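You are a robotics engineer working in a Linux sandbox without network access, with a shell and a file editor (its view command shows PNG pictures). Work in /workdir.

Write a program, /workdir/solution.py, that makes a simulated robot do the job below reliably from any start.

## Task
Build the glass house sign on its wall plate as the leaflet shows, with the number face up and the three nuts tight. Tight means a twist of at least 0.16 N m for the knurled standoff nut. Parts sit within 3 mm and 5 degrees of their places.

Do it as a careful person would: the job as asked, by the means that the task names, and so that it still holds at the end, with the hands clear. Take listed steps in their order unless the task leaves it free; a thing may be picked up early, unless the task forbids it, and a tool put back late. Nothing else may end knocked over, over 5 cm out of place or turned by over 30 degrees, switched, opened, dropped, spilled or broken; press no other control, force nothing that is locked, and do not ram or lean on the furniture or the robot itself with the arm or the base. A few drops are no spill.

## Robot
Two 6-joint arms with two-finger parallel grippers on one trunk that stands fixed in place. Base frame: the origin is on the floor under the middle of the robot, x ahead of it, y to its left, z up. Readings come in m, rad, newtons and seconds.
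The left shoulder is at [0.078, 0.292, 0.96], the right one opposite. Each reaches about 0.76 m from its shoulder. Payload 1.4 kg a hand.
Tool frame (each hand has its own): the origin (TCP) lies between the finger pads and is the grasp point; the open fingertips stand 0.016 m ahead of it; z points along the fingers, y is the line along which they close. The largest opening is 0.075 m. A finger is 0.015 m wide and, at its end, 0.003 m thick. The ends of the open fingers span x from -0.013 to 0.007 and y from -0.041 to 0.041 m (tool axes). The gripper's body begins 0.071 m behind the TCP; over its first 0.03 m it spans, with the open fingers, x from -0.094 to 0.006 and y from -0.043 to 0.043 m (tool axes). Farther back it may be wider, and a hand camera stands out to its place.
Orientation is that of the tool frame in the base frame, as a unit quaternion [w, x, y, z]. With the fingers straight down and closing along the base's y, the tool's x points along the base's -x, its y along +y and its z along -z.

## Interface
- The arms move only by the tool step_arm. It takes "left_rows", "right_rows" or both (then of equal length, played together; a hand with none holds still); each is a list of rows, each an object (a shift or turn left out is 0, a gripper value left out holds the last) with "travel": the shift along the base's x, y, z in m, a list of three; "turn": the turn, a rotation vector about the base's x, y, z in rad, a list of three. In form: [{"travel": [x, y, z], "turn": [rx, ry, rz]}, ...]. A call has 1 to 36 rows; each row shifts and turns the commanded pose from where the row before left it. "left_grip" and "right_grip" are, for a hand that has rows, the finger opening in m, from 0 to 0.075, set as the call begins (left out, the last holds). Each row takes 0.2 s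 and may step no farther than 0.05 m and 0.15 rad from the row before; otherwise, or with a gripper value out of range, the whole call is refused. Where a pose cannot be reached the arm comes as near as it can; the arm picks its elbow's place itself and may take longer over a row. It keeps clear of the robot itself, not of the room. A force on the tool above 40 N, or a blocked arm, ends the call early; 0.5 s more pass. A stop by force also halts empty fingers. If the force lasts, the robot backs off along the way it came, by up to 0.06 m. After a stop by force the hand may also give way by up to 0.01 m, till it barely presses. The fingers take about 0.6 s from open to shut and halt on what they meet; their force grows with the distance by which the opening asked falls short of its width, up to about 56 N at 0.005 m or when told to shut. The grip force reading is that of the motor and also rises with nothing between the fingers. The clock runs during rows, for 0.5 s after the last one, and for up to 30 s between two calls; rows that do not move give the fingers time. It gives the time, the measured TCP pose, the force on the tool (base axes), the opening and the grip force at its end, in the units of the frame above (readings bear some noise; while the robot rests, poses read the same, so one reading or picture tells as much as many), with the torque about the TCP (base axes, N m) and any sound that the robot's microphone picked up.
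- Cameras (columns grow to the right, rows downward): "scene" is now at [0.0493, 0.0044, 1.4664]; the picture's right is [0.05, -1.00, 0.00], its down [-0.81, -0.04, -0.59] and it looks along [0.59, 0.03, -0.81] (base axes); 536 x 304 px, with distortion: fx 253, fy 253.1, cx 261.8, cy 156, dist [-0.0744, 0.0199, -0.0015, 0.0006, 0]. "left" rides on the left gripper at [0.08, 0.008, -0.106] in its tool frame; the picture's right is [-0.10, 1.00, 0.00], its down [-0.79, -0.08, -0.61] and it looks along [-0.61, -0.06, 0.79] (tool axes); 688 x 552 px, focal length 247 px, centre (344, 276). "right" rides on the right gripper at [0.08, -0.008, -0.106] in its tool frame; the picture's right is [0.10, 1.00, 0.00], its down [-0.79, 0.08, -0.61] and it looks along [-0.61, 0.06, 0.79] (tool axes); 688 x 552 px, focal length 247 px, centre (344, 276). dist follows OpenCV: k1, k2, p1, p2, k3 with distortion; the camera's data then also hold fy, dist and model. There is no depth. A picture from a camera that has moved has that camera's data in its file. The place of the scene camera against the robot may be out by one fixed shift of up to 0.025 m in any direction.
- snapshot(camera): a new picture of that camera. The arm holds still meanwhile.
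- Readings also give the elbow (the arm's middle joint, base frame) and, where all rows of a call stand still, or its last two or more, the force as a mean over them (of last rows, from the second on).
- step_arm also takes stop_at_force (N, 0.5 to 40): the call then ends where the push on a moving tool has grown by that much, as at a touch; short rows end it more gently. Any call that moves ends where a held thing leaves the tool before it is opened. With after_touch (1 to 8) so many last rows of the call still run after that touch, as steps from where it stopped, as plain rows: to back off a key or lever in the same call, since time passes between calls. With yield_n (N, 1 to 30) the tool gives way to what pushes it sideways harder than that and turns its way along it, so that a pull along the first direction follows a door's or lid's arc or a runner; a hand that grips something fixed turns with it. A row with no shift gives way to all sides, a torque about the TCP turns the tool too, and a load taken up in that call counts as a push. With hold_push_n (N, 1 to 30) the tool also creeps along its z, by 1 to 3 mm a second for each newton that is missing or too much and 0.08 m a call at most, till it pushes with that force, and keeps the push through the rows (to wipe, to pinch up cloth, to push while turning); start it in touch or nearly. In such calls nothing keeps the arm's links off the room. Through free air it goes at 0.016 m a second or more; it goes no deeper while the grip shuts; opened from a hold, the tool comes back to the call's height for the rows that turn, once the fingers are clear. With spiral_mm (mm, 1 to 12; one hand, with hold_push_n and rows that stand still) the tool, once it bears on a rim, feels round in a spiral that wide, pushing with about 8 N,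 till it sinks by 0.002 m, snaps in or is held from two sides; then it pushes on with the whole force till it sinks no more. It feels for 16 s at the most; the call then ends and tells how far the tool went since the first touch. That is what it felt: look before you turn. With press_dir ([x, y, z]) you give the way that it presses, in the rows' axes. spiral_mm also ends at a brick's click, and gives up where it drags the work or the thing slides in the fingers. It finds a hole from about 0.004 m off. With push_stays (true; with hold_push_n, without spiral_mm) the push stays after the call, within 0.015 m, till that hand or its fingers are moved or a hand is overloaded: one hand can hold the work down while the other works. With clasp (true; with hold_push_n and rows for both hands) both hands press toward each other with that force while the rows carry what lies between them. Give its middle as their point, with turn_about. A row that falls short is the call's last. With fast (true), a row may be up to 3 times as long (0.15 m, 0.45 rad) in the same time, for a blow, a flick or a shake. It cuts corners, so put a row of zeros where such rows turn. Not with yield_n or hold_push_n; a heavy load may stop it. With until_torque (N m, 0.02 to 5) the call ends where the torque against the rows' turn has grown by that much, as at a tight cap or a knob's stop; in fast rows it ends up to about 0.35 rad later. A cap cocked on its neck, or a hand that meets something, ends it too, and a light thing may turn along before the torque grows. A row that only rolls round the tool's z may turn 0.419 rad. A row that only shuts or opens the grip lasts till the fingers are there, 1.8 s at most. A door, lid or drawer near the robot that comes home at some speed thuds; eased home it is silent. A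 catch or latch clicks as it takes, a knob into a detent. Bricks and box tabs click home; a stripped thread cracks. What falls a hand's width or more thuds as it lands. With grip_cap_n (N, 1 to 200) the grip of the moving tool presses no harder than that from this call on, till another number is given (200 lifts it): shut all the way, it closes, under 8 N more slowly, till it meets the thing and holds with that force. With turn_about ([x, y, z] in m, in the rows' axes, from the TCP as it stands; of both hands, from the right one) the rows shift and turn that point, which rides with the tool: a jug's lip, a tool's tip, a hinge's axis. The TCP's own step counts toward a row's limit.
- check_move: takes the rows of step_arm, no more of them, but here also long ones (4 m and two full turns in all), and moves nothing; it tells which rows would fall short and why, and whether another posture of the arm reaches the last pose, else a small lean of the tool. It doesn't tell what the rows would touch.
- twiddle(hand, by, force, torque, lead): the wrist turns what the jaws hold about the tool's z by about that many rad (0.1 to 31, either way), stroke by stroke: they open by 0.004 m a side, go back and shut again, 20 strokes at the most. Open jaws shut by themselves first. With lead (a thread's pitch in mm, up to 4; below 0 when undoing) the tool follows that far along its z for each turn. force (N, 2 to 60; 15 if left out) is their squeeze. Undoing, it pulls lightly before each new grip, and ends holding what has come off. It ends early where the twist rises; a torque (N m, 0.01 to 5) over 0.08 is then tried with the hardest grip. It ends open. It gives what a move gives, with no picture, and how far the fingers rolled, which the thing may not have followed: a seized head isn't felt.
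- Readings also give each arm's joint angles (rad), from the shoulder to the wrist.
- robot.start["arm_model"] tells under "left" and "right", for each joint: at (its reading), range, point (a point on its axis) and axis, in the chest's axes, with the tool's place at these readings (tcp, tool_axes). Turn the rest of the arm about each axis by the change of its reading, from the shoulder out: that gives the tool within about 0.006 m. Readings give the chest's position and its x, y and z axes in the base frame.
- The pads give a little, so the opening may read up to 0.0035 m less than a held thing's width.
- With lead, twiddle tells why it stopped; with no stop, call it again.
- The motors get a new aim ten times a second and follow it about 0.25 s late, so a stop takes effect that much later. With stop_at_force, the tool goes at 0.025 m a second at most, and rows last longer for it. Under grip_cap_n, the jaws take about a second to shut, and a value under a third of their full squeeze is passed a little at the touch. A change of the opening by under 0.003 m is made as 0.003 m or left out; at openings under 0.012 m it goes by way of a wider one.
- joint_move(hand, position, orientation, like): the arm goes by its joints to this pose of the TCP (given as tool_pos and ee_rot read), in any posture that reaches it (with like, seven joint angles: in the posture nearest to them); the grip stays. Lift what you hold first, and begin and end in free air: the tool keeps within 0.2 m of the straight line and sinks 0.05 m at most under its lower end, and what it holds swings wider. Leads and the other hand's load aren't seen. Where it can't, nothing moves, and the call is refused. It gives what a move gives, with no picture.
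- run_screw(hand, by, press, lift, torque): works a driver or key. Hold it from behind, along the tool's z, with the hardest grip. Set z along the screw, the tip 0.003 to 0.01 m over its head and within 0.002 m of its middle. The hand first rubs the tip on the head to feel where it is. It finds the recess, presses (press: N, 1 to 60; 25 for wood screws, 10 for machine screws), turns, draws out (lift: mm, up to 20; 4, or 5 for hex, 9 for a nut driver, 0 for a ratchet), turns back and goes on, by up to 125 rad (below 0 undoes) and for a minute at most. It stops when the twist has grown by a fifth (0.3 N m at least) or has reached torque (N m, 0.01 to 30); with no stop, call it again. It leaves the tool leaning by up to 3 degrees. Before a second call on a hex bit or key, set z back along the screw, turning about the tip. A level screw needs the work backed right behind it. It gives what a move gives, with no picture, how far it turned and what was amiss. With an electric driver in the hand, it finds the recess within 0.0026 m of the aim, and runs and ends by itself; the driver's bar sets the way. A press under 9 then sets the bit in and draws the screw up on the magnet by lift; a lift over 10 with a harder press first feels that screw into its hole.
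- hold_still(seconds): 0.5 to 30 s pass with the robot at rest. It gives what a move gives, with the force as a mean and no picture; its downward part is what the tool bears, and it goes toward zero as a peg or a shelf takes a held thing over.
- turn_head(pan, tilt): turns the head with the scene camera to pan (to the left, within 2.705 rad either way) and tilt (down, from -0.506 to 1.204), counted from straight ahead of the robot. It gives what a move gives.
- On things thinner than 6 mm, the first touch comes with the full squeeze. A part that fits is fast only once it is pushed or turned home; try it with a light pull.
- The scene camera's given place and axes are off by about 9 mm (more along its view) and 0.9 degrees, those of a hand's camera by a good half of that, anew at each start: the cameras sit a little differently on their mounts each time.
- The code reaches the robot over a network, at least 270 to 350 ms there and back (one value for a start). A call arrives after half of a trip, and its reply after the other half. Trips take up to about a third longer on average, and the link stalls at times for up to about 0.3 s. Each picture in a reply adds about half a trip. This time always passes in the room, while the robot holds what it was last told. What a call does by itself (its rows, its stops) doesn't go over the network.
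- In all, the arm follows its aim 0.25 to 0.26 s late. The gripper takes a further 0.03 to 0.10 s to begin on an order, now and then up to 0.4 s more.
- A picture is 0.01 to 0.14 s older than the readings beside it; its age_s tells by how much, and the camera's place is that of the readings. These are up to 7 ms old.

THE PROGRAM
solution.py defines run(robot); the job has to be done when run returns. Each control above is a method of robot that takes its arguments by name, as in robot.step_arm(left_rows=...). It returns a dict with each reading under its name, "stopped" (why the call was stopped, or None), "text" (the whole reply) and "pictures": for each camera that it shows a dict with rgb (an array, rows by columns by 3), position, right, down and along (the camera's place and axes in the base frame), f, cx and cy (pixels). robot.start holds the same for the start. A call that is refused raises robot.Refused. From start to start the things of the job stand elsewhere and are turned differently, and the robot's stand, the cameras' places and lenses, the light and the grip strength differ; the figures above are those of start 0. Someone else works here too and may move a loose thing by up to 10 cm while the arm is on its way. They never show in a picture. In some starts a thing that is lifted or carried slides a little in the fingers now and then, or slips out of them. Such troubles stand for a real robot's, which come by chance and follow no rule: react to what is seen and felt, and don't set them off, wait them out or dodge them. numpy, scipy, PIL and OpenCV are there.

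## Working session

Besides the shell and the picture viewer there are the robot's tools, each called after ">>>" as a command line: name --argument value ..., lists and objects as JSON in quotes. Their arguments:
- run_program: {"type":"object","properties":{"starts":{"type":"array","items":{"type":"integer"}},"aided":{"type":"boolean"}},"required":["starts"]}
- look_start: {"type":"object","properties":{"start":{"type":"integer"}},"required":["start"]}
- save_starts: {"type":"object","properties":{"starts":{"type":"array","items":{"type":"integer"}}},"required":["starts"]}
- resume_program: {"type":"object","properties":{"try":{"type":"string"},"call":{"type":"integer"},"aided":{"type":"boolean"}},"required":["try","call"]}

Start 0 reads:
time: 0.0
left_tool_pos: [0.2786, 0.1868, 1.0269]
left_ee_rot: [0.0, -0.001, 1.0, 0.003]
left_force: [-0.1, -0.5, 0.1]
left_wrist_torque: [-0.02, -0.02, 0.01]
left_opening: 0.075
left_gripper_force: 0.1
left_joint angles: [0.41, 0.068, 0.0, 1.569, 1.506, 1.576, 0.412]
left_elbow: [0.095, 0.2849, 1.2229]
right_tool_pos: [0.2764, -0.4449, 1.0257]
right_ee_rot: [0.001, 0.001, 1.0, -0.01]
right_force: [0.1, 0.4, -0.5]
right_wrist_torque: [0.0, -0.02, 0.01]
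right_opening: 0.075
right_gripper_force: 0.0
right_joint angles: [-0.499, 0.101, 0.0, 1.536, 1.492, 1.587, -0.497]
right_elbow: [0.1011, -0.3221, 1.2229]
chest position: [0.0, 0.0001, 0.9599]
chest axes: [[1.0, 0.0, 0.0], [0.0, 1.0, 0.0], [0.0, 0.0, 1.0]]
head pan, tilt: [0.045, 0.942]
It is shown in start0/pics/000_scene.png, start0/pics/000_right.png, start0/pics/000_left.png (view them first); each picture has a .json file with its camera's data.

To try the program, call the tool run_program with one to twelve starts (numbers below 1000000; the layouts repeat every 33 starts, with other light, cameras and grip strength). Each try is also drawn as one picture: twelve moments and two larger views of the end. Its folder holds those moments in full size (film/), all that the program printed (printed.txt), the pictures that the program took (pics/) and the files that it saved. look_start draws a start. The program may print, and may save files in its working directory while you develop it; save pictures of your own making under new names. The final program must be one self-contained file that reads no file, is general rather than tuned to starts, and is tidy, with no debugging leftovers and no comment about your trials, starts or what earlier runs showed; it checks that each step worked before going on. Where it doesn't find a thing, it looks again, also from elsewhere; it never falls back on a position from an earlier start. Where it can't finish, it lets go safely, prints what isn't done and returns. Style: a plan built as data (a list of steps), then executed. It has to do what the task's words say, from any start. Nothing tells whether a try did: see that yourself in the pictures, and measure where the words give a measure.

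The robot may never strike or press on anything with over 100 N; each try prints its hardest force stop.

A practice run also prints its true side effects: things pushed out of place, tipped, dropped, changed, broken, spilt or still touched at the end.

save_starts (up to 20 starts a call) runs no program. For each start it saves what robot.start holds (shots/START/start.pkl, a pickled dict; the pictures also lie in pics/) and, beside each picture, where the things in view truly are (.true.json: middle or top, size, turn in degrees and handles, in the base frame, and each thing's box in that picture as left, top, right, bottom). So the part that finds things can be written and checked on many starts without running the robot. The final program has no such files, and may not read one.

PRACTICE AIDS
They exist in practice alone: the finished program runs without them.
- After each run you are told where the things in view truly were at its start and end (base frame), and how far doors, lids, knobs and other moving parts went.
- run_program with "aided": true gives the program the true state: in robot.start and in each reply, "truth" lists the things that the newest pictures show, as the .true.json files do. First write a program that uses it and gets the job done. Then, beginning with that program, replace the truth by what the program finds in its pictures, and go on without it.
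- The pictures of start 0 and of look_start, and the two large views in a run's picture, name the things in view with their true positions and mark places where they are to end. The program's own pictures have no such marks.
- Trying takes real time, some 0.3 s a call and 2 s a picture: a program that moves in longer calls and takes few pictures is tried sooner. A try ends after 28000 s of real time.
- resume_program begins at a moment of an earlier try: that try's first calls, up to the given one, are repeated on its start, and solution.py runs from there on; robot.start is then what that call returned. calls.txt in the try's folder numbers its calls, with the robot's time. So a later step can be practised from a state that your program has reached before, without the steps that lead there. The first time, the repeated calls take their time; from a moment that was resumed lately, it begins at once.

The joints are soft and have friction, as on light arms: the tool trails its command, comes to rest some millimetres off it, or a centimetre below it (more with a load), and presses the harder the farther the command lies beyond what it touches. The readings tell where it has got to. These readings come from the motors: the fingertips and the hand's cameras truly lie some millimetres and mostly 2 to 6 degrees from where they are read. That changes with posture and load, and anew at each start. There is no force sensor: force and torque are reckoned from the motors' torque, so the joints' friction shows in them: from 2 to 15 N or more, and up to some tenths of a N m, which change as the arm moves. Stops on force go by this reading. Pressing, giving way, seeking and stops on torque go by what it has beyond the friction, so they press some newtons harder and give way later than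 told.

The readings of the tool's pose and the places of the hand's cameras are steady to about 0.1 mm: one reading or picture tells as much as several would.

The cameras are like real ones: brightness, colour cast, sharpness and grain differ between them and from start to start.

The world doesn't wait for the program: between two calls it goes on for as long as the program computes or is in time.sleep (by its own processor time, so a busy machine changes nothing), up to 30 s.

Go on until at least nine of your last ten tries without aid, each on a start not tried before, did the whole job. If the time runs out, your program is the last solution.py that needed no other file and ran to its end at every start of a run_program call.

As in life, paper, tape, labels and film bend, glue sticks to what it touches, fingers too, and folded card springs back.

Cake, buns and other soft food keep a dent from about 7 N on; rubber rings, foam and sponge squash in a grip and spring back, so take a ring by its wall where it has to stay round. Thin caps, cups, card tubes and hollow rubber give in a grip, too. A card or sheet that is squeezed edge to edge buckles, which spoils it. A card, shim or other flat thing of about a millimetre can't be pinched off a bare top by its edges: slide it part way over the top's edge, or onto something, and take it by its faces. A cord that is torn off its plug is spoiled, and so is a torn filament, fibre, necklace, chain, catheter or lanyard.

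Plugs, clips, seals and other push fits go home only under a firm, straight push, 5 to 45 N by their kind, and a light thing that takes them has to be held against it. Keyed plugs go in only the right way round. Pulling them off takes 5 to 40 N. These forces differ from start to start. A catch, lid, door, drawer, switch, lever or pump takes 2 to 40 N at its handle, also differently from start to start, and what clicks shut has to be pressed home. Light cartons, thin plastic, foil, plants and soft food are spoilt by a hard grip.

```bash
cd /workdir && ls -laR . | head -50 && cat start0/pics/*.json; nproc; free -g; python3 -c "import sys, numpy, scipy, cv2, PIL; print(sys.version, numpy.__version__, scipy.__version__, cv2.__version__, PIL.__version__)"; pip list 2>/dev/null
```

```text
.:
total 16
drwxr-xr-x  4 agent agent 4096 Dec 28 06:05 .
drwxr-xr-x 22 root  root  4096 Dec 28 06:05 ..
drwxr-xr-x  2 agent agent 4096 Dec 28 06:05 pics
drwxr-xr-x  3 agent agent 4096 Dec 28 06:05 start0

./pics:
total 8
drwxr-xr-x 2 agent agent 4096 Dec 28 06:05 .
drwxr-xr-x 4 agent agent 4096 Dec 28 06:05 ..

./start0:
total 12
drwxr-xr-x 3 agent agent 4096 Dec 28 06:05 .
drwxr-xr-x 4 agent agent 4096 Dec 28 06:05 ..
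drwxr-xr-x 2 agent agent 4096 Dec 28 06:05 pics

./start0/pics:
total 1328
drwxr-xr-x 2 agent agent   4096 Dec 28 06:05 .
drwxr-xr-x 3 agent agent   4096 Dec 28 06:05 ..
-rw-r--r-- 1 agent agent    199 Jan  1  1970 000_left.json
-rw-r--r-- 1 agent agent 505715 Jan  1  1970 000_left.png
-rw-r--r-- 1 agent agent    198 Jan  1  1970 000_right.json
-rw-r--r-- 1 agent agent 573369 Jan  1  1970 000_right.png
-rw-r--r-- 1 agent agent    275 Jan  1  1970 000_scene.json
-rw-r--r-- 1 agent agent 255797 Jan  1  1970 000_scene.png
{"position": [0.1991, 0.1945, 1.1328], "right": [0.0948, 0.9955, 0.0056], "down": [0.7873, -0.0784, 0.6116], "along": [0.6092, -0.0536, -0.7911], "f": 246.7, "cx": 344.0, "cy": 276.0, "age_s": 0.028}{"position": [0.1963, -0.4507, 1.132], "right": [-0.0958, 0.9952, -0.0192], "down": [0.7859, 0.0874, 0.6123], "along": [0.611, 0.0436, -0.7905], "f": 246.7, "cx": 344.0, "cy": 276.0, "age_s": 0.016}{"position": [0.0493, 0.0044, 1.4664], "right": [0.0458, -0.999, 0.0], "down": [-0.8078, -0.037, -0.5882], "along": [0.5876, 0.0269, -0.8087], "f": 253.0, "cx": 261.8, "cy": 156.0, "fy": 253.1, "dist": [-0.0744, 0.0199, -0.0015, 0.0006, 0], "model": "radial", "age_s": 0.039}2
               total        used        free      shared  buff/cache   available
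Mem:               3           0           3           0           0           3
Swap:              0           0           0
3.13.15 (main, Aug  5 2026, 12:25:43) [GCC 15.3.0] 2.3.5 1.16.1 4.12.0 12.3.0
```

View /workdir/start0/pics/000_scene.png

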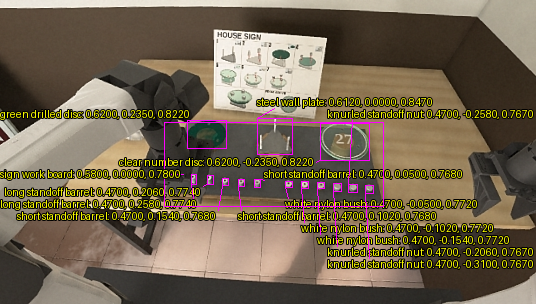

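View /workdir/start0/pics/000_right.png

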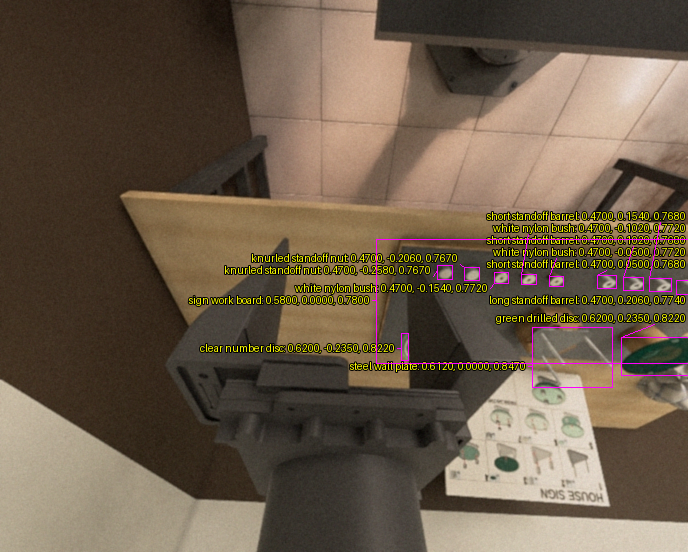

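View /workdir/start0/pics/000_left.png

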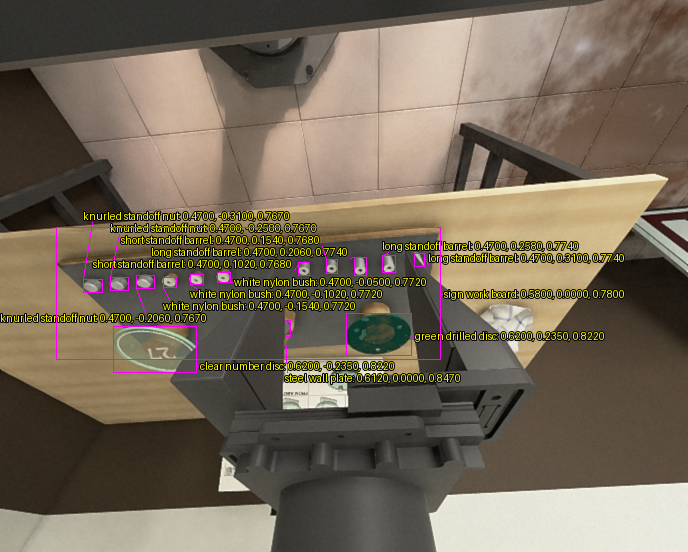

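>>> save_starts --starts '[0,1,2,3,4,5,6,7,8,9,10,11]'

```text
shots/0: start.pkl, pics/000_scene.true.json, pics/000_right.true.json, pics/000_left.true.json
shots/1: start.pkl, pics/000_scene.true.json, pics/000_right.true.json, pics/000_left.true.json
shots/2: start.pkl, pics/000_scene.true.json, pics/000_right.true.json, pics/000_left.true.json
shots/3: start.pkl, pics/000_scene.true.json, pics/000_right.true.json, pics/000_left.true.json
shots/4: start.pkl, pics/000_scene.true.json, pics/000_right.true.json, pics/000_left.true.json
shots/5: start.pkl, pics/000_scene.true.json, pics/000_right.true.json, pics/000_left.true.json
shots/6: start.pkl, pics/000_scene.true.json, pics/000_right.true.json, pics/000_left.true.json
shots/7: start.pkl, pics/000_scene.true.json, pics/000_right.true.json, pics/000_left.true.json
shots/8: start.pkl, pics/000_scene.true.json, pics/000_right.true.json, pics/000_left.true.json
shots/9: start.pkl, pics/000_scene.true.json, pics/000_right.true.json, pics/000_left.true.json
shots/10: start.pkl, pics/000_scene.true.json, pics/000_right.true.json, pics/000_left.true.json
shots/11: start.pkl, pics/000_scene.true.json, pics/000_right.true.json, pics/000_left.true.json
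```

>>> look_start --start 1

```text
time: 0.0
left_tool_pos: [0.2966, 0.1553, 1.0272]
left_ee_rot: [0.002, 0.0, 1.0, 0.001]
left_force: [0.1, -0.3, 0.0]
left_wrist_torque: [0.0, -0.02, -0.02]
left_opening: 0.0749
left_gripper_force: 0.0
left_joint angles: [0.476, 0.182, 0.0, 1.438, 1.52, 1.573, 0.476]
left_elbow: [0.12, 0.2689, 1.2201]
right_tool_pos: [0.2544, -0.0997, 1.0268]
right_ee_rot: [0.001, -0.001, 1.0, 0.0]
right_force: [-0.5, 0.9, 1.3]
right_wrist_torque: [-0.01, -0.01, 0.02]
right_opening: 0.0749
right_gripper_force: 0.0
right_joint angles: [0.7, 0.164, 0.0, 1.459, 1.517, 1.573, 0.696]
right_elbow: [0.108, -0.2591, 1.2201]
chest position: [0.0001, -0.0001, 0.9602]
chest axes: [[1.0, 0.0, 0.0], [0.0, 1.0, 0.0], [0.0, 0.0, 1.0]]
head pan, tilt: [-0.08, 0.927]
pictures: runs/002_start1/pics/000_scene.png, runs/002_start1/pics/000_right.png, runs/002_start1/pics/000_left.png
```

```bash
cd /workdir && ls -R shots/0 runs; cat shots/0/pics/000_scene.true.json; python3 -c "
import pickle
d=pickle.load(open('shots/0/start.pkl','rb'))
for k,v in d.items():
    if k=='pictures':
        for c,p in v.items(): print(c,{a:(b.shape if a=='rgb' else b) for a,b in p.items()})
    else: print(repr(k),':',v)
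"
```

```text
runs:
002_start1

runs/002_start1:
pics

runs/002_start1/pics:
000_left.json
000_left.png
000_right.json
000_right.png
000_scene.json
000_scene.png

shots/0:
pics
start.pkl

shots/0/pics:
000_left.json
000_left.png
000_left.true.json
000_right.json
000_right.png
000_right.true.json
000_scene.json
000_scene.png
000_scene.true.json
{"time_s": 0.0, "things": [{"name": "green drilled disc", "centre": [0.62, 0.235, 0.822], "size": [0.135, 0.135, 0.005], "yaw": -90.0, "tilt": 0, "foot_top_z": [0.82, 0.825], "box": [187, 120, 226, 148]}, {"name": "clear number disc", "centre": [0.62, -0.235, 0.822], "size": [0.165, 0.165, 0.005], "yaw": -90.0, "tilt": 0, "foot_top_z": [0.82, 0.825], "box": [320, 123, 369, 160]}, {"name": "long standoff barrel", "centre": [0.47, 0.206, 0.774], "size": [0.019, 0.018, 0.028], "yaw": 0.0, "tilt": 0, "foot_top_z": [0.76, 0.788], "box": [207, 175, 213, 184]}, {"name": "short standoff barrel", "centre": [0.47, 0.05, 0.768], "size": [0.019, 0.018, 0.016], "yaw": 0.0, "tilt": 0, "foot_top_z": [0.76, 0.776], "box": [254, 179, 260, 187]}, {"name": "white nylon bush", "centre": [0.47, -0.05, 0.772], "size": [0.021, 0.02, 0.009], "yaw": 0.0, "tilt": 0, "foot_top_z": [0.768, 0.777], "box": [285, 181, 292, 187]}, {"name": "long standoff barrel", "centre": [0.47, 0.258, 0.774], "size": [0.019, 0.018, 0.028], "yaw": 0.0, "tilt": 0, "foot_top_z": [0.76, 0.788], "box": [191, 174, 196, 184]}, {"name": "short standoff barrel", "centre": [0.47, 0.102, 0.768], "size": [0.019, 0.018, 0.016], "yaw": 0.0, "tilt": 0, "foot_top_z": [0.76, 0.776], "box": [238, 179, 244, 186]}, {"name": "white nylon bush", "centre": [0.47, -0.102, 0.772], "size": [0.021, 0.02, 0.009], "yaw": 0.0, "tilt": 0, "foot_top_z": [0.768, 0.777], "box": [301, 181, 308, 188]}, {"name":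 "long standoff barrel", "centre": [0.47, 0.31, 0.774], "size": [0.019, 0.018, 0.028], "yaw": 0.0, "tilt": 0, "foot_top_z": [0.76, 0.788]}, {"name": "short standoff barrel", "centre": [0.47, 0.154, 0.768], "size": [0.019, 0.018, 0.016], "yaw": 0.0, "tilt": 0, "foot_top_z": [0.76, 0.776], "box": [222, 178, 228, 185]}, {"name": "white nylon bush", "centre": [0.47, -0.154, 0.772], "size": [0.021, 0.02, 0.009], "yaw": 0.0, "tilt": 0, "foot_top_z": [0.768, 0.777], "box": [317, 182, 324, 188]}, {"name": "knurled standoff nut", "centre": [0.47, -0.206, 0.767], "size": [0.023, 0.022, 0.015], "yaw": 0.0, "tilt": 0, "foot_top_z": [0.76, 0.775], "box": [333, 183, 341, 191]}, {"name": "knurled standoff nut", "centre": [0.47, -0.258, 0.767], "size": [0.023, 0.022, 0.015], "yaw": 0.0, "tilt": 0, "foot_top_z": [0.76, 0.775], "box": [348, 184, 357, 192]}, {"name": "knurled standoff nut", "centre": [0.47, -0.31, 0.767], "size": [0.023, 0.022, 0.015], "yaw": 0.0, "tilt": 0, "foot_top_z": [0.76, 0.775], "box": [365, 185, 373, 193]}, {"name": "steel wall plate", "centre": [0.612, 0.0, 0.847], "size": [0.116, 0.105, 0.073], "yaw": -90.0, "tilt": 0, "foot_top_z": [0.81, 0.883], "box": [257, 118, 292, 154]}, {"name": "sign work board", "centre": [0.58, 0.0, 0.78], "size": [0.7, 0.32, 0.08], "yaw": -90.0, "tilt": 0, "foot_top_z": [0.74, 0.82], "box": [164, 122, 383, 206]}]}'stopped' : None
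'text' : time: 0.0
left_tool_pos: [0.2786, 0.1868, 1.0269]
left_ee_rot: [0.0, -0.001, 1.0, 0.003]
left_force: [-0.1, -0.5, 0.1]
left_wrist_torque: [-0.02, -0.02, 0.01]
left_opening: 0.075
left_gripper_force: 0.1
left_joint angles: [0.41, 0.068, 0.0, 1.569, 1.506, 1.576, 0.412]
left_elbow: [0.095, 0.2849, 1.2229]
right_tool_pos: [0.2764, -0.4449, 1.0257]
right_ee_rot: [0.001, 0.001, 1.0, -0.01]
right_force: [0.1, 0.4, -0.5]
right_wrist_torque: [0.0, -0.02, 0.01]
right_opening: 0.075
right_gripper_force: 0.0
right_joint angles: [-0.499, 0.101, 0.0, 1.536, 1.492, 1.587, -0.497]
right_elbow: [0.1011, -0.3221, 1.2229]
chest position: [0.0, 0.0001, 0.9599]
chest axes: [[1.0, 0.0, 0.0], [0.0, 1.0, 0.0], [0.0, 0.0, 1.0]]
head pan, tilt: [0.045, 0.942]
'time' : 0.0
'left_tool_pos' : [0.2786, 0.1868, 1.0269]
'left_ee_rot' : [0.0, -0.001, 1.0, 0.003]
'left_force' : [-0.1, -0.5, 0.1]
'left_wrist_torque' : [-0.02, -0.02, 0.01]
'left_opening' : 0.075
'left_gripper_force' : 0.1
'left_joint angles' : [0.41, 0.068, 0.0, 1.569, 1.506, 1.576, 0.412]
'left_elbow' : [0.095, 0.2849, 1.2229]
'right_tool_pos' : [0.2764, -0.4449, 1.0257]
'right_ee_rot' : [0.001, 0.001, 1.0, -0.01]
'right_force' : [0.1, 0.4, -0.5]
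'right_wrist_torque' : [0.0, -0.02, 0.01]
'right_opening' : 0.075
'right_gripper_force' : 0.0
'right_joint angles' : [-0.499, 0.101, 0.0, 1.536, 1.492, 1.587, -0.497]
'right_elbow' : [0.1011, -0.3221, 1.2229]
'chest position' : [0.0, 0.0001, 0.9599]
'chest axes' : [[1.0, 0.0, 0.0], [0.0, 1.0, 0.0], [0.0, 0.0, 1.0]]
'head pan, tilt' : [0.045, 0.942]
scene {'position': array([0.0493, 0.0044, 1.4664]), 'right': array([ 0.0458, -0.999 ,  0.    ]), 'down': array([-0.8078, -0.037 , -0.5882]), 'along': array([ 0.5876,  0.0269, -0.8087]), 'f': 253.0, 'cx': 261.8, 'cy': 156.0, 'fy': 253.1, 'dist': array([-0.0744,  0.0199, -0.0015,  0.0006,  0.    ]), 'model': 'radial', 'age_s': 0.039, 'rgb': (304, 536, 3)}
right {'position': array([ 0.1963, -0.4507,  1.132 ]), 'right': array([-0.0958,  0.9952, -0.0192]), 'down': array([0.7859, 0.0874, 0.6123]), 'along': array([ 0.611 ,  0.0436, -0.7905]), 'f': 246.7, 'cx': 344.0, 'cy': 276.0, 'age_s': 0.016, 'rgb': (552, 688, 3)}
left {'position': array([0.1991, 0.1945, 1.1328]), 'right': array([0.0948, 0.9955, 0.0056]), 'down': array([ 0.7873, -0.0784,  0.6116]), 'along': array([ 0.6092, -0.0536, -0.7911]), 'f': 246.7, 'cx': 344.0, 'cy': 276.0, 'age_s': 0.028, 'rgb': (552, 688, 3)}
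'arm_model' : {'left': {'at': [0.40998, 0.06754, 0.00017, 1.56888, 1.50657, 1.57638, 0.41242], 'range': [[-2.58309, 3.01942], [-1.53589, 2.05949], [0.0, 0.0], [0.03491, 3.05433], [-1.53589, 1.53589], [0.03491, 3.10669], [-2.05949, 2.05949]], 'point': [[0.06, 0.3, -0.0409], [0.0783, 0.292, 0.0], [0.0783, 0.292, 0.0], [0.0947, 0.2849, 0.2634], [0.3225, 0.1859, 0.3072], [0.3586, 0.1702, 0.2331], [0.3224, 0.1861, 0.1979]], 'axis': [[0.0, 0.0, -1.0], [0.3986, 0.9171, 0.0], [0.0, 0.0, 0.0], [0.3986, 0.9171, 0.0], [0.3986, 0.9171, 0.0], [0.9171, -0.3986, -0.0016], [-0.0008, -0.0058, 1.0]], 'slides': [False, False, False, False, False, False, False], 'tcp': [0.2785, 0.1868, 0.0668], 'tool_axes': [[-1.0, -0.0024, -0.0008], [-0.0024, 1.0, 0.0058], [0.0008, 0.0058, -1.0]]}, 'right': {'at': [-0.49934, 0.1014, 0.0, 1.53606, 1.49278, 1.5865, -0.49742], 'range': [[-2.58309, 3.01942], [-1.53589, 2.05949], [0.0, 0.0], [0.03491, 3.05433], [-1.53589, 1.53589], [0.03491, 3.10669], [-2.05949, 2.05949]], 'point': [[0.06, -0.3, -0.0409], [0.0776, -0.3096, 0.0], [0.0776, -0.3096, 0.0], [0.101, -0.3223, 0.2626], [0.3191, -0.4413, 0.3062], [0.3546, -0.4606, 0.2326], [0.32, -0.4424, 0.1969]], 'axis': [[0.0, 0.0, 1.0], [0.4788, 0.8779, 0.0], [0.0, 0.0, 0.0], [0.4788, 0.8779, 0.0], [0.4788, 0.8779, 0.0], [-0.8779, 0.4787, -0.0114], [0.0025, -0.0193, -0.9998]], 'slides': [False, False, False, False, False, False, False], 'tcp': [0.2763, -0.4448, 0.0658], 'tool_axes': [[-1.0, 0.002, -0.0025], [0.002, 0.9998, -0.0193], [0.0025, -0.0193, -0.9998]]}}
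```

```bash
cd /workdir && mkdir -p tmp && python3 -c "
import pickle,cv2,numpy as np
ims=[]
for s in range(12):
    d=pickle.load(open(f'shots/{s}/start.pkl','rb'))
    ims.append(d['pictures']['scene']['rgb'][:,:,::-1])
cv2.imwrite('tmp/a.png',np.vstack([np.hstack(ims[i:i+3]) for i in range(0,12,3)]))
cv2.imwrite('tmp/b.png',cv2.resize(ims[0][20:220,150:400],None,fx=5,fy=5,interpolation=cv2.INTER_CUBIC))
"
```

```text
(no output)
```

View /workdir/tmp/a.png

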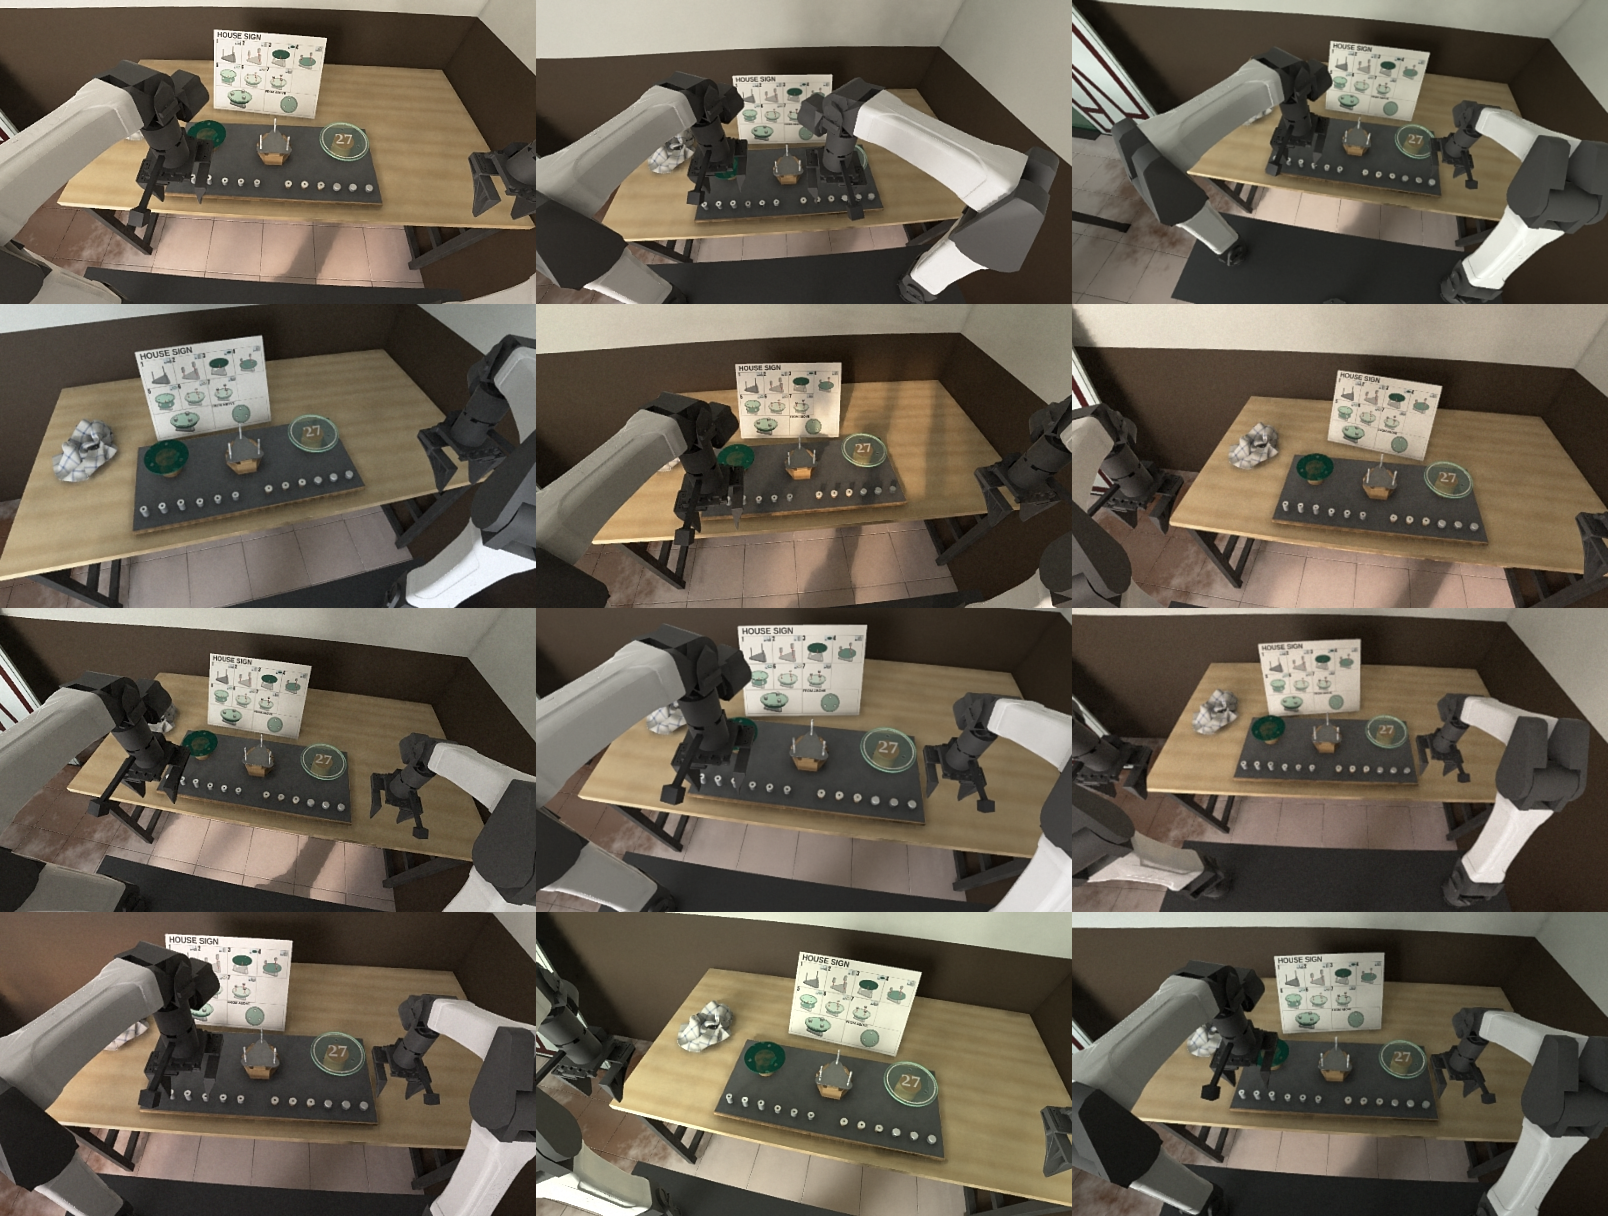

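View /workdir/tmp/b.png

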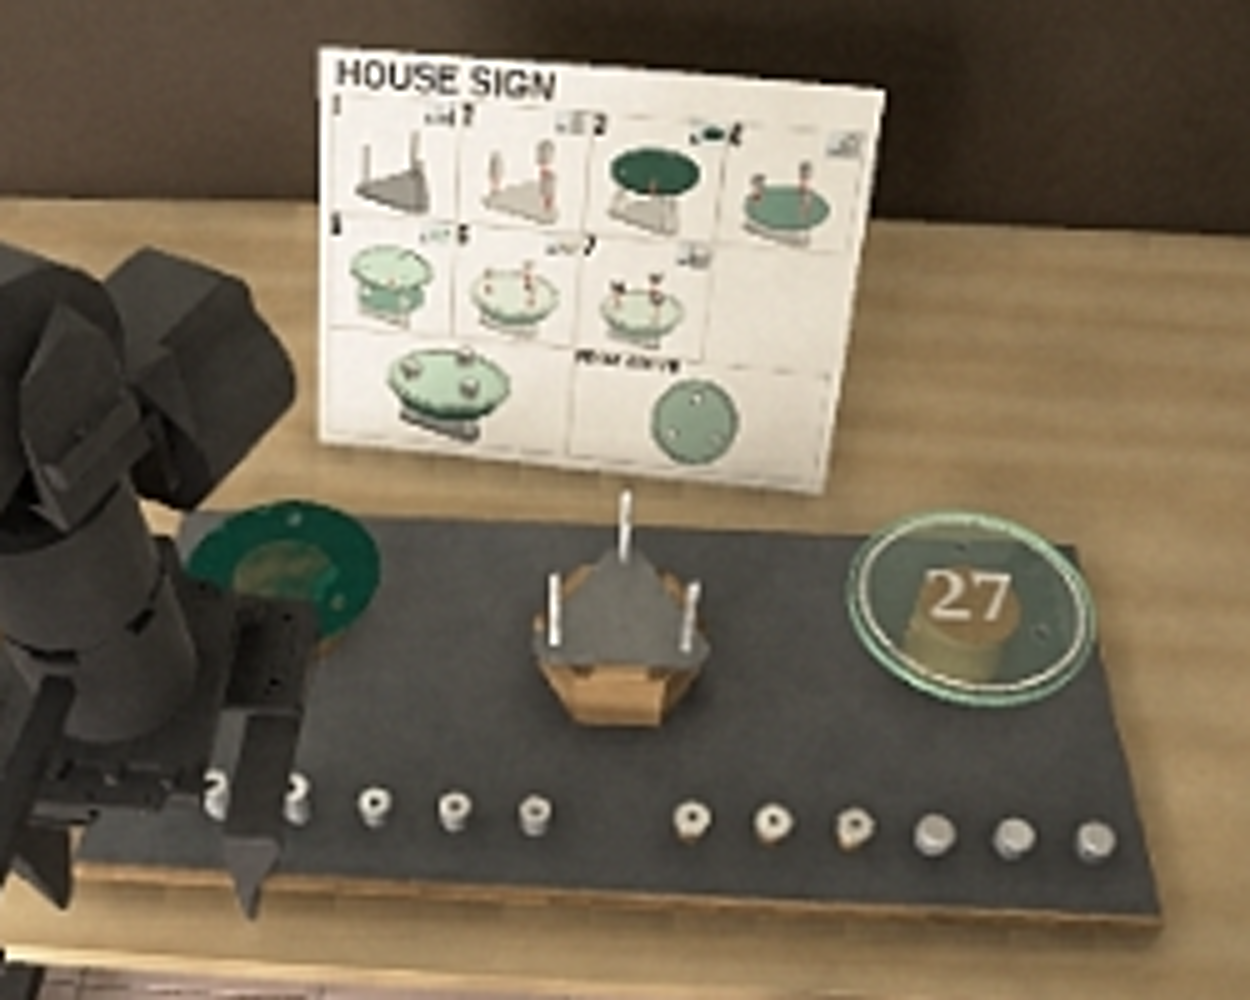

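```bash
cd /workdir && python3 -c "
import json,pickle
for s in range(12):
    th={}
    for c in ['scene','left','right']:
        for t in json.load(open(f'shots/{s}/pics/000_{c}.true.json'))['things']:
            th[(t['name'],tuple(t['centre']))]=t
    print('---',s)
    for k,t in sorted(th.items()):
        print('  ',t['name'],t['centre'],t['size'],t['yaw'],t['foot_top_z']) if s<3 or 'disc' in t['name'] or 'plate' in t['name'] or 'board' in t['name'] else None
    d=pickle.load(open(f'shots/{s}/start.pkl','rb'))
    print('  ',d['left_tool_pos'],d['right_tool_pos'],d['chest position'],d['head pan, tilt'],[ (c,p['f'],p['cx'],p['cy'],p['position']) for c,p in d['pictures'].items()])
"
```

```text
--- 0
   clear number disc [0.62, -0.235, 0.822] [0.165, 0.165, 0.005] -90.0 [0.82, 0.825]
   green drilled disc [0.62, 0.235, 0.822] [0.135, 0.135, 0.005] -90.0 [0.82, 0.825]
   knurled standoff nut [0.47, -0.31, 0.767] [0.023, 0.022, 0.015] 0.0 [0.76, 0.775]
   knurled standoff nut [0.47, -0.258, 0.767] [0.023, 0.022, 0.015] 0.0 [0.76, 0.775]
   knurled standoff nut [0.47, -0.206, 0.767] [0.023, 0.022, 0.015] 0.0 [0.76, 0.775]
   long standoff barrel [0.47, 0.206, 0.774] [0.019, 0.018, 0.028] 0.0 [0.76, 0.788]
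   long standoff barrel [0.47, 0.258, 0.774] [0.019, 0.018, 0.028] 0.0 [0.76, 0.788]
   long standoff barrel [0.47, 0.31, 0.774] [0.019, 0.018, 0.028] 0.0 [0.76, 0.788]
   short standoff barrel [0.47, 0.05, 0.768] [0.019, 0.018, 0.016] 0.0 [0.76, 0.776]
   short standoff barrel [0.47, 0.102, 0.768] [0.019, 0.018, 0.016] 0.0 [0.76, 0.776]
   short standoff barrel [0.47, 0.154, 0.768] [0.019, 0.018, 0.016] 0.0 [0.76, 0.776]
   sign work board [0.58, 0.0, 0.78] [0.7, 0.32, 0.08] -90.0 [0.74, 0.82]
   steel wall plate [0.612, 0.0, 0.847] [0.116, 0.105, 0.073] -90.0 [0.81, 0.883]
   white nylon bush [0.47, -0.154, 0.772] [0.021, 0.02, 0.009] 0.0 [0.768, 0.777]
   white nylon bush [0.47, -0.102, 0.772] [0.021, 0.02, 0.009] 0.0 [0.768, 0.777]
   white nylon bush [0.47, -0.05, 0.772] [0.021, 0.02, 0.009] 0.0 [0.768, 0.777]
   [0.2786, 0.1868, 1.0269] [0.2764, -0.4449, 1.0257] [0.0, 0.0001, 0.9599] [0.045, 0.942] [('scene', 253.0, 261.8, 156.0, array([0.0493, 0.0044, 1.4664])), ('right', 246.7, 344.0, 276.0, array([ 0.1963, -0.4507,  1.132 ])), ('left', 246.7, 344.0, 276.0, array([0.1991, 0.1945, 1.1328]))]
--- 1
   clear number disc [0.52, -0.235, 0.822] [0.165, 0.165, 0.005] -90.0 [0.82, 0.825]
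   green drilled disc [0.52, 0.235, 0.822] [0.135, 0.135, 0.005] -90.0 [0.82, 0.825]
   knurled standoff nut [0.37, -0.31, 0.767] [0.023, 0.022, 0.015] 0.0 [0.76, 0.775]
   knurled standoff nut [0.37, -0.258, 0.767] [0.023, 0.022, 0.015] 0.0 [0.76, 0.775]
   knurled standoff nut [0.37, -0.206, 0.767] [0.023, 0.022, 0.015] 0.0 [0.76, 0.775]
   long standoff barrel [0.37, 0.206, 0.774] [0.019, 0.018, 0.028] 0.0 [0.76, 0.788]
   long standoff barrel [0.37, 0.258, 0.774] [0.019, 0.018, 0.028] 0.0 [0.76, 0.788]
   long standoff barrel [0.37, 0.31, 0.774] [0.019, 0.018, 0.028] 0.0 [0.76, 0.788]
   short standoff barrel [0.37, 0.05, 0.768] [0.019, 0.018, 0.016] 0.0 [0.76, 0.776]
   short standoff barrel [0.37, 0.102, 0.768] [0.019, 0.018, 0.016] 0.0 [0.76, 0.776]
   short standoff barrel [0.37, 0.154, 0.768] [0.019, 0.018, 0.016] 0.0 [0.76, 0.776]
   sign work board [0.48, 0.0, 0.78] [0.7, 0.32, 0.08] -90.0 [0.74, 0.82]
   steel wall plate [0.512, 0.0, 0.847] [0.116, 0.105, 0.073] -90.0 [0.81, 0.883]
   white nylon bush [0.37, -0.154, 0.772] [0.021, 0.02, 0.009] 0.0 [0.768, 0.777]
   white nylon bush [0.37, -0.102, 0.772] [0.021, 0.02, 0.009] 0.0 [0.768, 0.777]
   white nylon bush [0.37, -0.05, 0.772] [0.021, 0.02, 0.009] 0.0 [0.768, 0.777]
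   [0.2966, 0.1553, 1.0272] [0.2544, -0.0997, 1.0268] [0.0001, -0.0001, 0.9602] [-0.08, 0.927] [('scene', 202.1, 261.8, 156.0, array([ 0.0504, -0.0078,  1.4678])), ('right', 246.7, 344.0, 276.0, array([ 0.1748, -0.1083,  1.133 ])), ('left', 246.7, 344.0, 276.0, array([0.2162, 0.1635, 1.1329]))]
--- 2
   clear number disc [0.57, -0.235, 0.822] [0.165, 0.165, 0.005] -90.0 [0.82, 0.825]
   green drilled disc [0.57, 0.235, 0.822] [0.135, 0.135, 0.005] -90.0 [0.82, 0.825]
   knurled standoff nut [0.42, -0.31, 0.767] [0.023, 0.022, 0.015] 0.0 [0.76, 0.775]
   knurled standoff nut [0.42, -0.258, 0.767] [0.023, 0.022, 0.015] 0.0 [0.76, 0.775]
   knurled standoff nut [0.42, -0.206, 0.767] [0.023, 0.022, 0.015] 0.0 [0.76, 0.775]
   long standoff barrel [0.42, 0.206, 0.774] [0.019, 0.018, 0.028] 0.0 [0.76, 0.788]
   long standoff barrel [0.42, 0.258, 0.774] [0.019, 0.018, 0.028] 0.0 [0.76, 0.788]
   long standoff barrel [0.42, 0.31, 0.774] [0.019, 0.018, 0.028] 0.0 [0.76, 0.788]
   short standoff barrel [0.42, 0.05, 0.768] [0.019, 0.018, 0.016] 0.0 [0.76, 0.776]
   short standoff barrel [0.42, 0.102, 0.768] [0.019, 0.018, 0.016] 0.0 [0.76, 0.776]
   short standoff barrel [0.42, 0.154, 0.768] [0.019, 0.018, 0.016] 0.0 [0.76, 0.776]
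   sign work board [0.53, 0.0, 0.78] [0.7, 0.32, 0.08] -90.0 [0.74, 0.82]
   steel wall plate [0.562, 0.0, 0.847] [0.116, 0.105, 0.073] -90.0 [0.81, 0.883]
   white nylon bush [0.42, -0.154, 0.772] [0.021, 0.02, 0.009] 0.0 [0.768, 0.777]
   white nylon bush [0.42, -0.102, 0.772] [0.021, 0.02, 0.009] 0.0 [0.768, 0.777]
   white nylon bush [0.42, -0.05, 0.772] [0.021, 0.02, 0.009] 0.0 [0.768, 0.777]
   [0.2982, 0.1496, 1.0274] [0.3972, -0.3009, 0.8829] [-0.0001, -0.0001, 0.9598] [0.155, 1.019] [('scene', 205.0, 261.8, 156.0, array([0.0413, 0.0136, 1.4593])), ('right', 246.7, 344.0, 276.0, array([ 0.3182, -0.3092,  0.9894])), ('left', 246.7, 344.0, 276.0, array([0.2186, 0.1581, 1.1339]))]
--- 3
   clear number disc [0.62, -0.335, 0.822] [0.165, 0.165, 0.005] -90.0 [0.82, 0.825]
   green drilled disc [0.62, 0.135, 0.822] [0.135, 0.135, 0.005] -90.0 [0.82, 0.825]
   [0.2788, 0.4428, 1.025] [0.2463, -0.4836, 1.026] [-0.0001, 0.0001, 0.96] [-0.227, 0.894] [('scene', 275.2, 261.8, 156.0, array([ 0.051 , -0.0224,  1.471 ])), ('right', 246.7, 344.0, 276.0, array([ 0.1665, -0.4896,  1.1315])), ('left', 246.7, 344.0, 276.0, array([0.1982, 0.4475, 1.1305]))]
--- 4
   clear number disc [0.67, -0.285, 0.822] [0.165, 0.165, 0.005] -90.0 [0.82, 0.825]
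   green drilled disc [0.67, 0.185, 0.822] [0.135, 0.135, 0.005] -90.0 [0.82, 0.825]
   [0.3005, 0.1482, 1.0273] [0.2601, -0.4624, 1.0237] [0.0002, -0.0, 0.9601] [-0.086, 0.873] [('scene', 249.9, 261.8, 156.0, array([ 0.0548, -0.0086,  1.4731])), ('right', 246.7, 344.0, 276.0, array([ 0.1804, -0.4685,  1.1297])), ('left', 246.7, 344.0, 276.0, array([0.2202, 0.1566, 1.1326]))]
--- 5
   clear number disc [0.67, -0.285, 0.822] [0.165, 0.165, 0.005] -90.0 [0.82, 0.825]
   green drilled disc [0.67, 0.185, 0.822] [0.135, 0.135, 0.005] -90.0 [0.82, 0.825]
   [0.2619, 0.4613, 1.0247] [0.2611, -0.4635, 1.0257] [-0.0001, 0.0, 0.9599] [0.129, 0.78] [('scene', 258.8, 261.8, 156.0, array([0.0615, 0.0139, 1.4828])), ('right', 246.7, 344.0, 276.0, array([ 0.1816, -0.4694,  1.1314])), ('left', 246.7, 344.0, 276.0, array([0.1814, 0.4669, 1.1306]))]
--- 6
   clear number disc [0.62, -0.135, 0.822] [0.165, 0.165, 0.005] -90.0 [0.82, 0.825]
   green drilled disc [0.62, 0.335, 0.822] [0.135, 0.135, 0.005] -90.0 [0.82, 0.825]
   sign work board [0.58, 0.1, 0.78] [0.7, 0.32, 0.08] -90.0 [0.74, 0.82]
   steel wall plate [0.612, 0.1, 0.847] [0.116, 0.105, 0.073] -90.0 [0.81, 0.883]
   [0.2813, 0.2746, 1.0268] [0.3967, -0.302, 0.8824] [0.0, -0.0001, 0.9598] [0.162, 0.918] [('scene', 225.1, 261.8, 156.0, array([0.0502, 0.0158, 1.4686])), ('right', 246.7, 344.0, 276.0, array([ 0.3174, -0.3092,  0.9893])), ('left', 246.7, 344.0, 276.0, array([0.2049, 0.282 , 1.1342]))]
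--- 7
   clear number disc [0.57, -0.185, 0.822] [0.165, 0.165, 0.005] -90.0 [0.82, 0.825]
   green drilled disc [0.57, 0.285, 0.822] [0.135, 0.135, 0.005] -90.0 [0.82, 0.825]
   sign work board [0.53, 0.05, 0.78] [0.7, 0.32, 0.08] -90.0 [0.74, 0.82]
   steel wall plate [0.562, 0.05, 0.847] [0.116, 0.105, 0.073] -90.0 [0.81, 0.883]
   [0.2746, 0.1922, 1.0274] [0.3972, -0.2995, 0.8826] [-0.0001, 0.0001, 0.9602] [0.126, 0.981] [('scene', 262.8, 261.8, 156.0, array([0.0452, 0.0115, 1.4628])), ('right', 246.7, 344.0, 276.0, array([ 0.3179, -0.3076,  0.9891])), ('left', 246.7, 344.0, 276.0, array([0.1947, 0.2006, 1.1327]))]
--- 8
   clear number disc [0.62, -0.185, 0.822] [0.165, 0.165, 0.005] -90.0 [0.82, 0.825]
   green drilled disc [0.62, 0.285, 0.822] [0.135, 0.135, 0.005] -90.0 [0.82, 0.825]
   sign work board [0.58, 0.05, 0.78] [0.7, 0.32, 0.08] -90.0 [0.74, 0.82]
   steel wall plate [0.612, 0.05, 0.847] [0.116, 0.105, 0.073] -90.0 [0.81, 0.883]
   [0.2263, 0.4931, 1.026] [0.397, -0.3026, 0.8826] [-0.0, 0.0, 0.9601] [0.026, 1.004] [('scene', 221.3, 261.8, 156.0, array([0.0438, 0.0023, 1.4607])), ('right', 246.7, 344.0, 276.0, array([ 0.3184, -0.3092,  0.9891])), ('left', 246.7, 344.0, 276.0, array([0.1459, 0.499 , 1.1315]))]
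--- 9
   clear number disc [0.57, -0.185, 0.822] [0.165, 0.165, 0.005] -90.0 [0.82, 0.825]
   green drilled disc [0.57, 0.285, 0.822] [0.135, 0.135, 0.005] -90.0 [0.82, 0.825]
   sign work board [0.53, 0.05, 0.78] [0.7, 0.32, 0.08] -90.0 [0.74, 0.82]
   steel wall plate [0.562, 0.05, 0.847] [0.116, 0.105, 0.073] -90.0 [0.81, 0.883]
   [0.2905, 0.1672, 1.0275] [0.3982, -0.2997, 0.8823] [-0.0001, 0.0001, 0.9599] [0.052, 0.958] [('scene', 276.0, 261.8, 156.0, array([0.0477, 0.0049, 1.4647])), ('right', 246.7, 344.0, 276.0, array([ 0.3191, -0.3074,  0.9884])), ('left', 246.7, 344.0, 276.0, array([0.21  , 0.1744, 1.133 ]))]
--- 10
   clear number disc [0.57, -0.235, 0.822] [0.165, 0.165, 0.005] -90.0 [0.82, 0.825]
   green drilled disc [0.57, 0.235, 0.822] [0.135, 0.135, 0.005] -90.0 [0.82, 0.825]
   [0.2432, 0.4806, 1.0251] [0.2775, -0.4427, 1.0241] [-0.0002, -0.0001, 0.96] [0.216, 0.922] [('scene', 256.6, 261.8, 156.0, array([0.0489, 0.0209, 1.4684])), ('right', 246.7, 344.0, 276.0, array([ 0.1971, -0.4485,  1.13  ])), ('left', 246.7, 344.0, 276.0, array([0.1637, 0.487 , 1.1308]))]
--- 11
   clear number disc [0.57, -0.185, 0.822] [0.165, 0.165, 0.005] -90.0 [0.82, 0.825]
   green drilled disc [0.57, 0.285, 0.822] [0.135, 0.135, 0.005] -90.0 [0.82, 0.825]
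   sign work board [0.53, 0.05, 0.78] [0.7, 0.32, 0.08] -90.0 [0.74, 0.82]
   steel wall plate [0.562, 0.05, 0.847] [0.116, 0.105, 0.073] -90.0 [0.81, 0.883]
   [0.3154, 0.236, 1.0272] [0.3976, -0.2998, 0.8825] [0.0001, 0.0, 0.96] [0.056, 0.951] [('scene', 240.0, 261.8, 156.0, array([0.0484, 0.0053, 1.4655])), ('right', 246.7, 344.0, 276.0, array([ 0.3187, -0.308 ,  0.9889])), ('left', 246.7, 344.0, 276.0, array([0.2361, 0.2443, 1.1336]))]
```

>>> save_starts --starts '[12,13,14,15,16,17,18,19,20,21,22,23,24,25,26,27,28,29,30,31]'

```text
shots/12: start.pkl, pics/000_scene.true.json, pics/000_right.true.json, pics/000_left.true.json
shots/13: start.pkl, pics/000_scene.true.json, pics/000_right.true.json, pics/000_left.true.json
shots/14: start.pkl, pics/000_scene.true.json, pics/000_right.true.json, pics/000_left.true.json
shots/15: start.pkl, pics/000_scene.true.json, pics/000_right.true.json, pics/000_left.true.json
shots/16: start.pkl, pics/000_scene.true.json, pics/000_right.true.json, pics/000_left.true.json
shots/17: start.pkl, pics/000_scene.true.json, pics/000_right.true.json, pics/000_left.true.json
shots/18: start.pkl, pics/000_scene.true.json, pics/000_right.true.json, pics/000_left.true.json
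shots/19: start.pkl, pics/000_scene.true.json, pics/000_right.true.json, pics/000_left.true.json
shots/20: start.pkl, pics/000_scene.true.json, pics/000_right.true.json, pics/000_left.true.json
shots/21: start.pkl, pics/000_scene.true.json, pics/000_right.true.json, pics/000_left.true.json
shots/22: start.pkl, pics/000_scene.true.json, pics/000_right.true.json, pics/000_left.true.json
shots/23: start.pkl, pics/000_scene.true.json, pics/000_right.true.json, pics/000_left.true.json
shots/24: start.pkl, pics/000_scene.true.json, pics/000_right.true.json, pics/000_left.true.json
shots/25: start.pkl, pics/000_scene.true.json, pics/000_right.true.json, pics/000_left.true.json
shots/26: start.pkl, pics/000_scene.true.json, pics/000_right.true.json, pics/000_left.true.json
shots/27: start.pkl, pics/000_scene.true.json, pics/000_right.true.json, pics/000_left.true.json
shots/28: start.pkl, pics/000_scene.true.json, pics/000_right.true.json, pics/000_left.true.json
shots/29: start.pkl, pics/000_scene.true.json, pics/000_right.true.json, pics/000_left.true.json
shots/30: start.pkl, pics/000_scene.true.json, pics/000_right.true.json, pics/000_left.true.json
shots/31: start.pkl, pics/000_scene.true.json, pics/000_right.true.json, pics/000_left.true.json
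```

>>> save_starts --starts '[32,33,34,35,36]'

```text
shots/32: start.pkl, pics/000_scene.true.json, pics/000_right.true.json, pics/000_left.true.json
shots/33: start.pkl, pics/000_scene.true.json, pics/000_right.true.json, pics/000_left.true.json
shots/34: start.pkl, pics/000_scene.true.json, pics/000_right.true.json, pics/000_left.true.json
shots/35: start.pkl, pics/000_scene.true.json, pics/000_right.true.json, pics/000_left.true.json
shots/36: start.pkl, pics/000_scene.true.json, pics/000_right.true.json, pics/000_left.true.json
```

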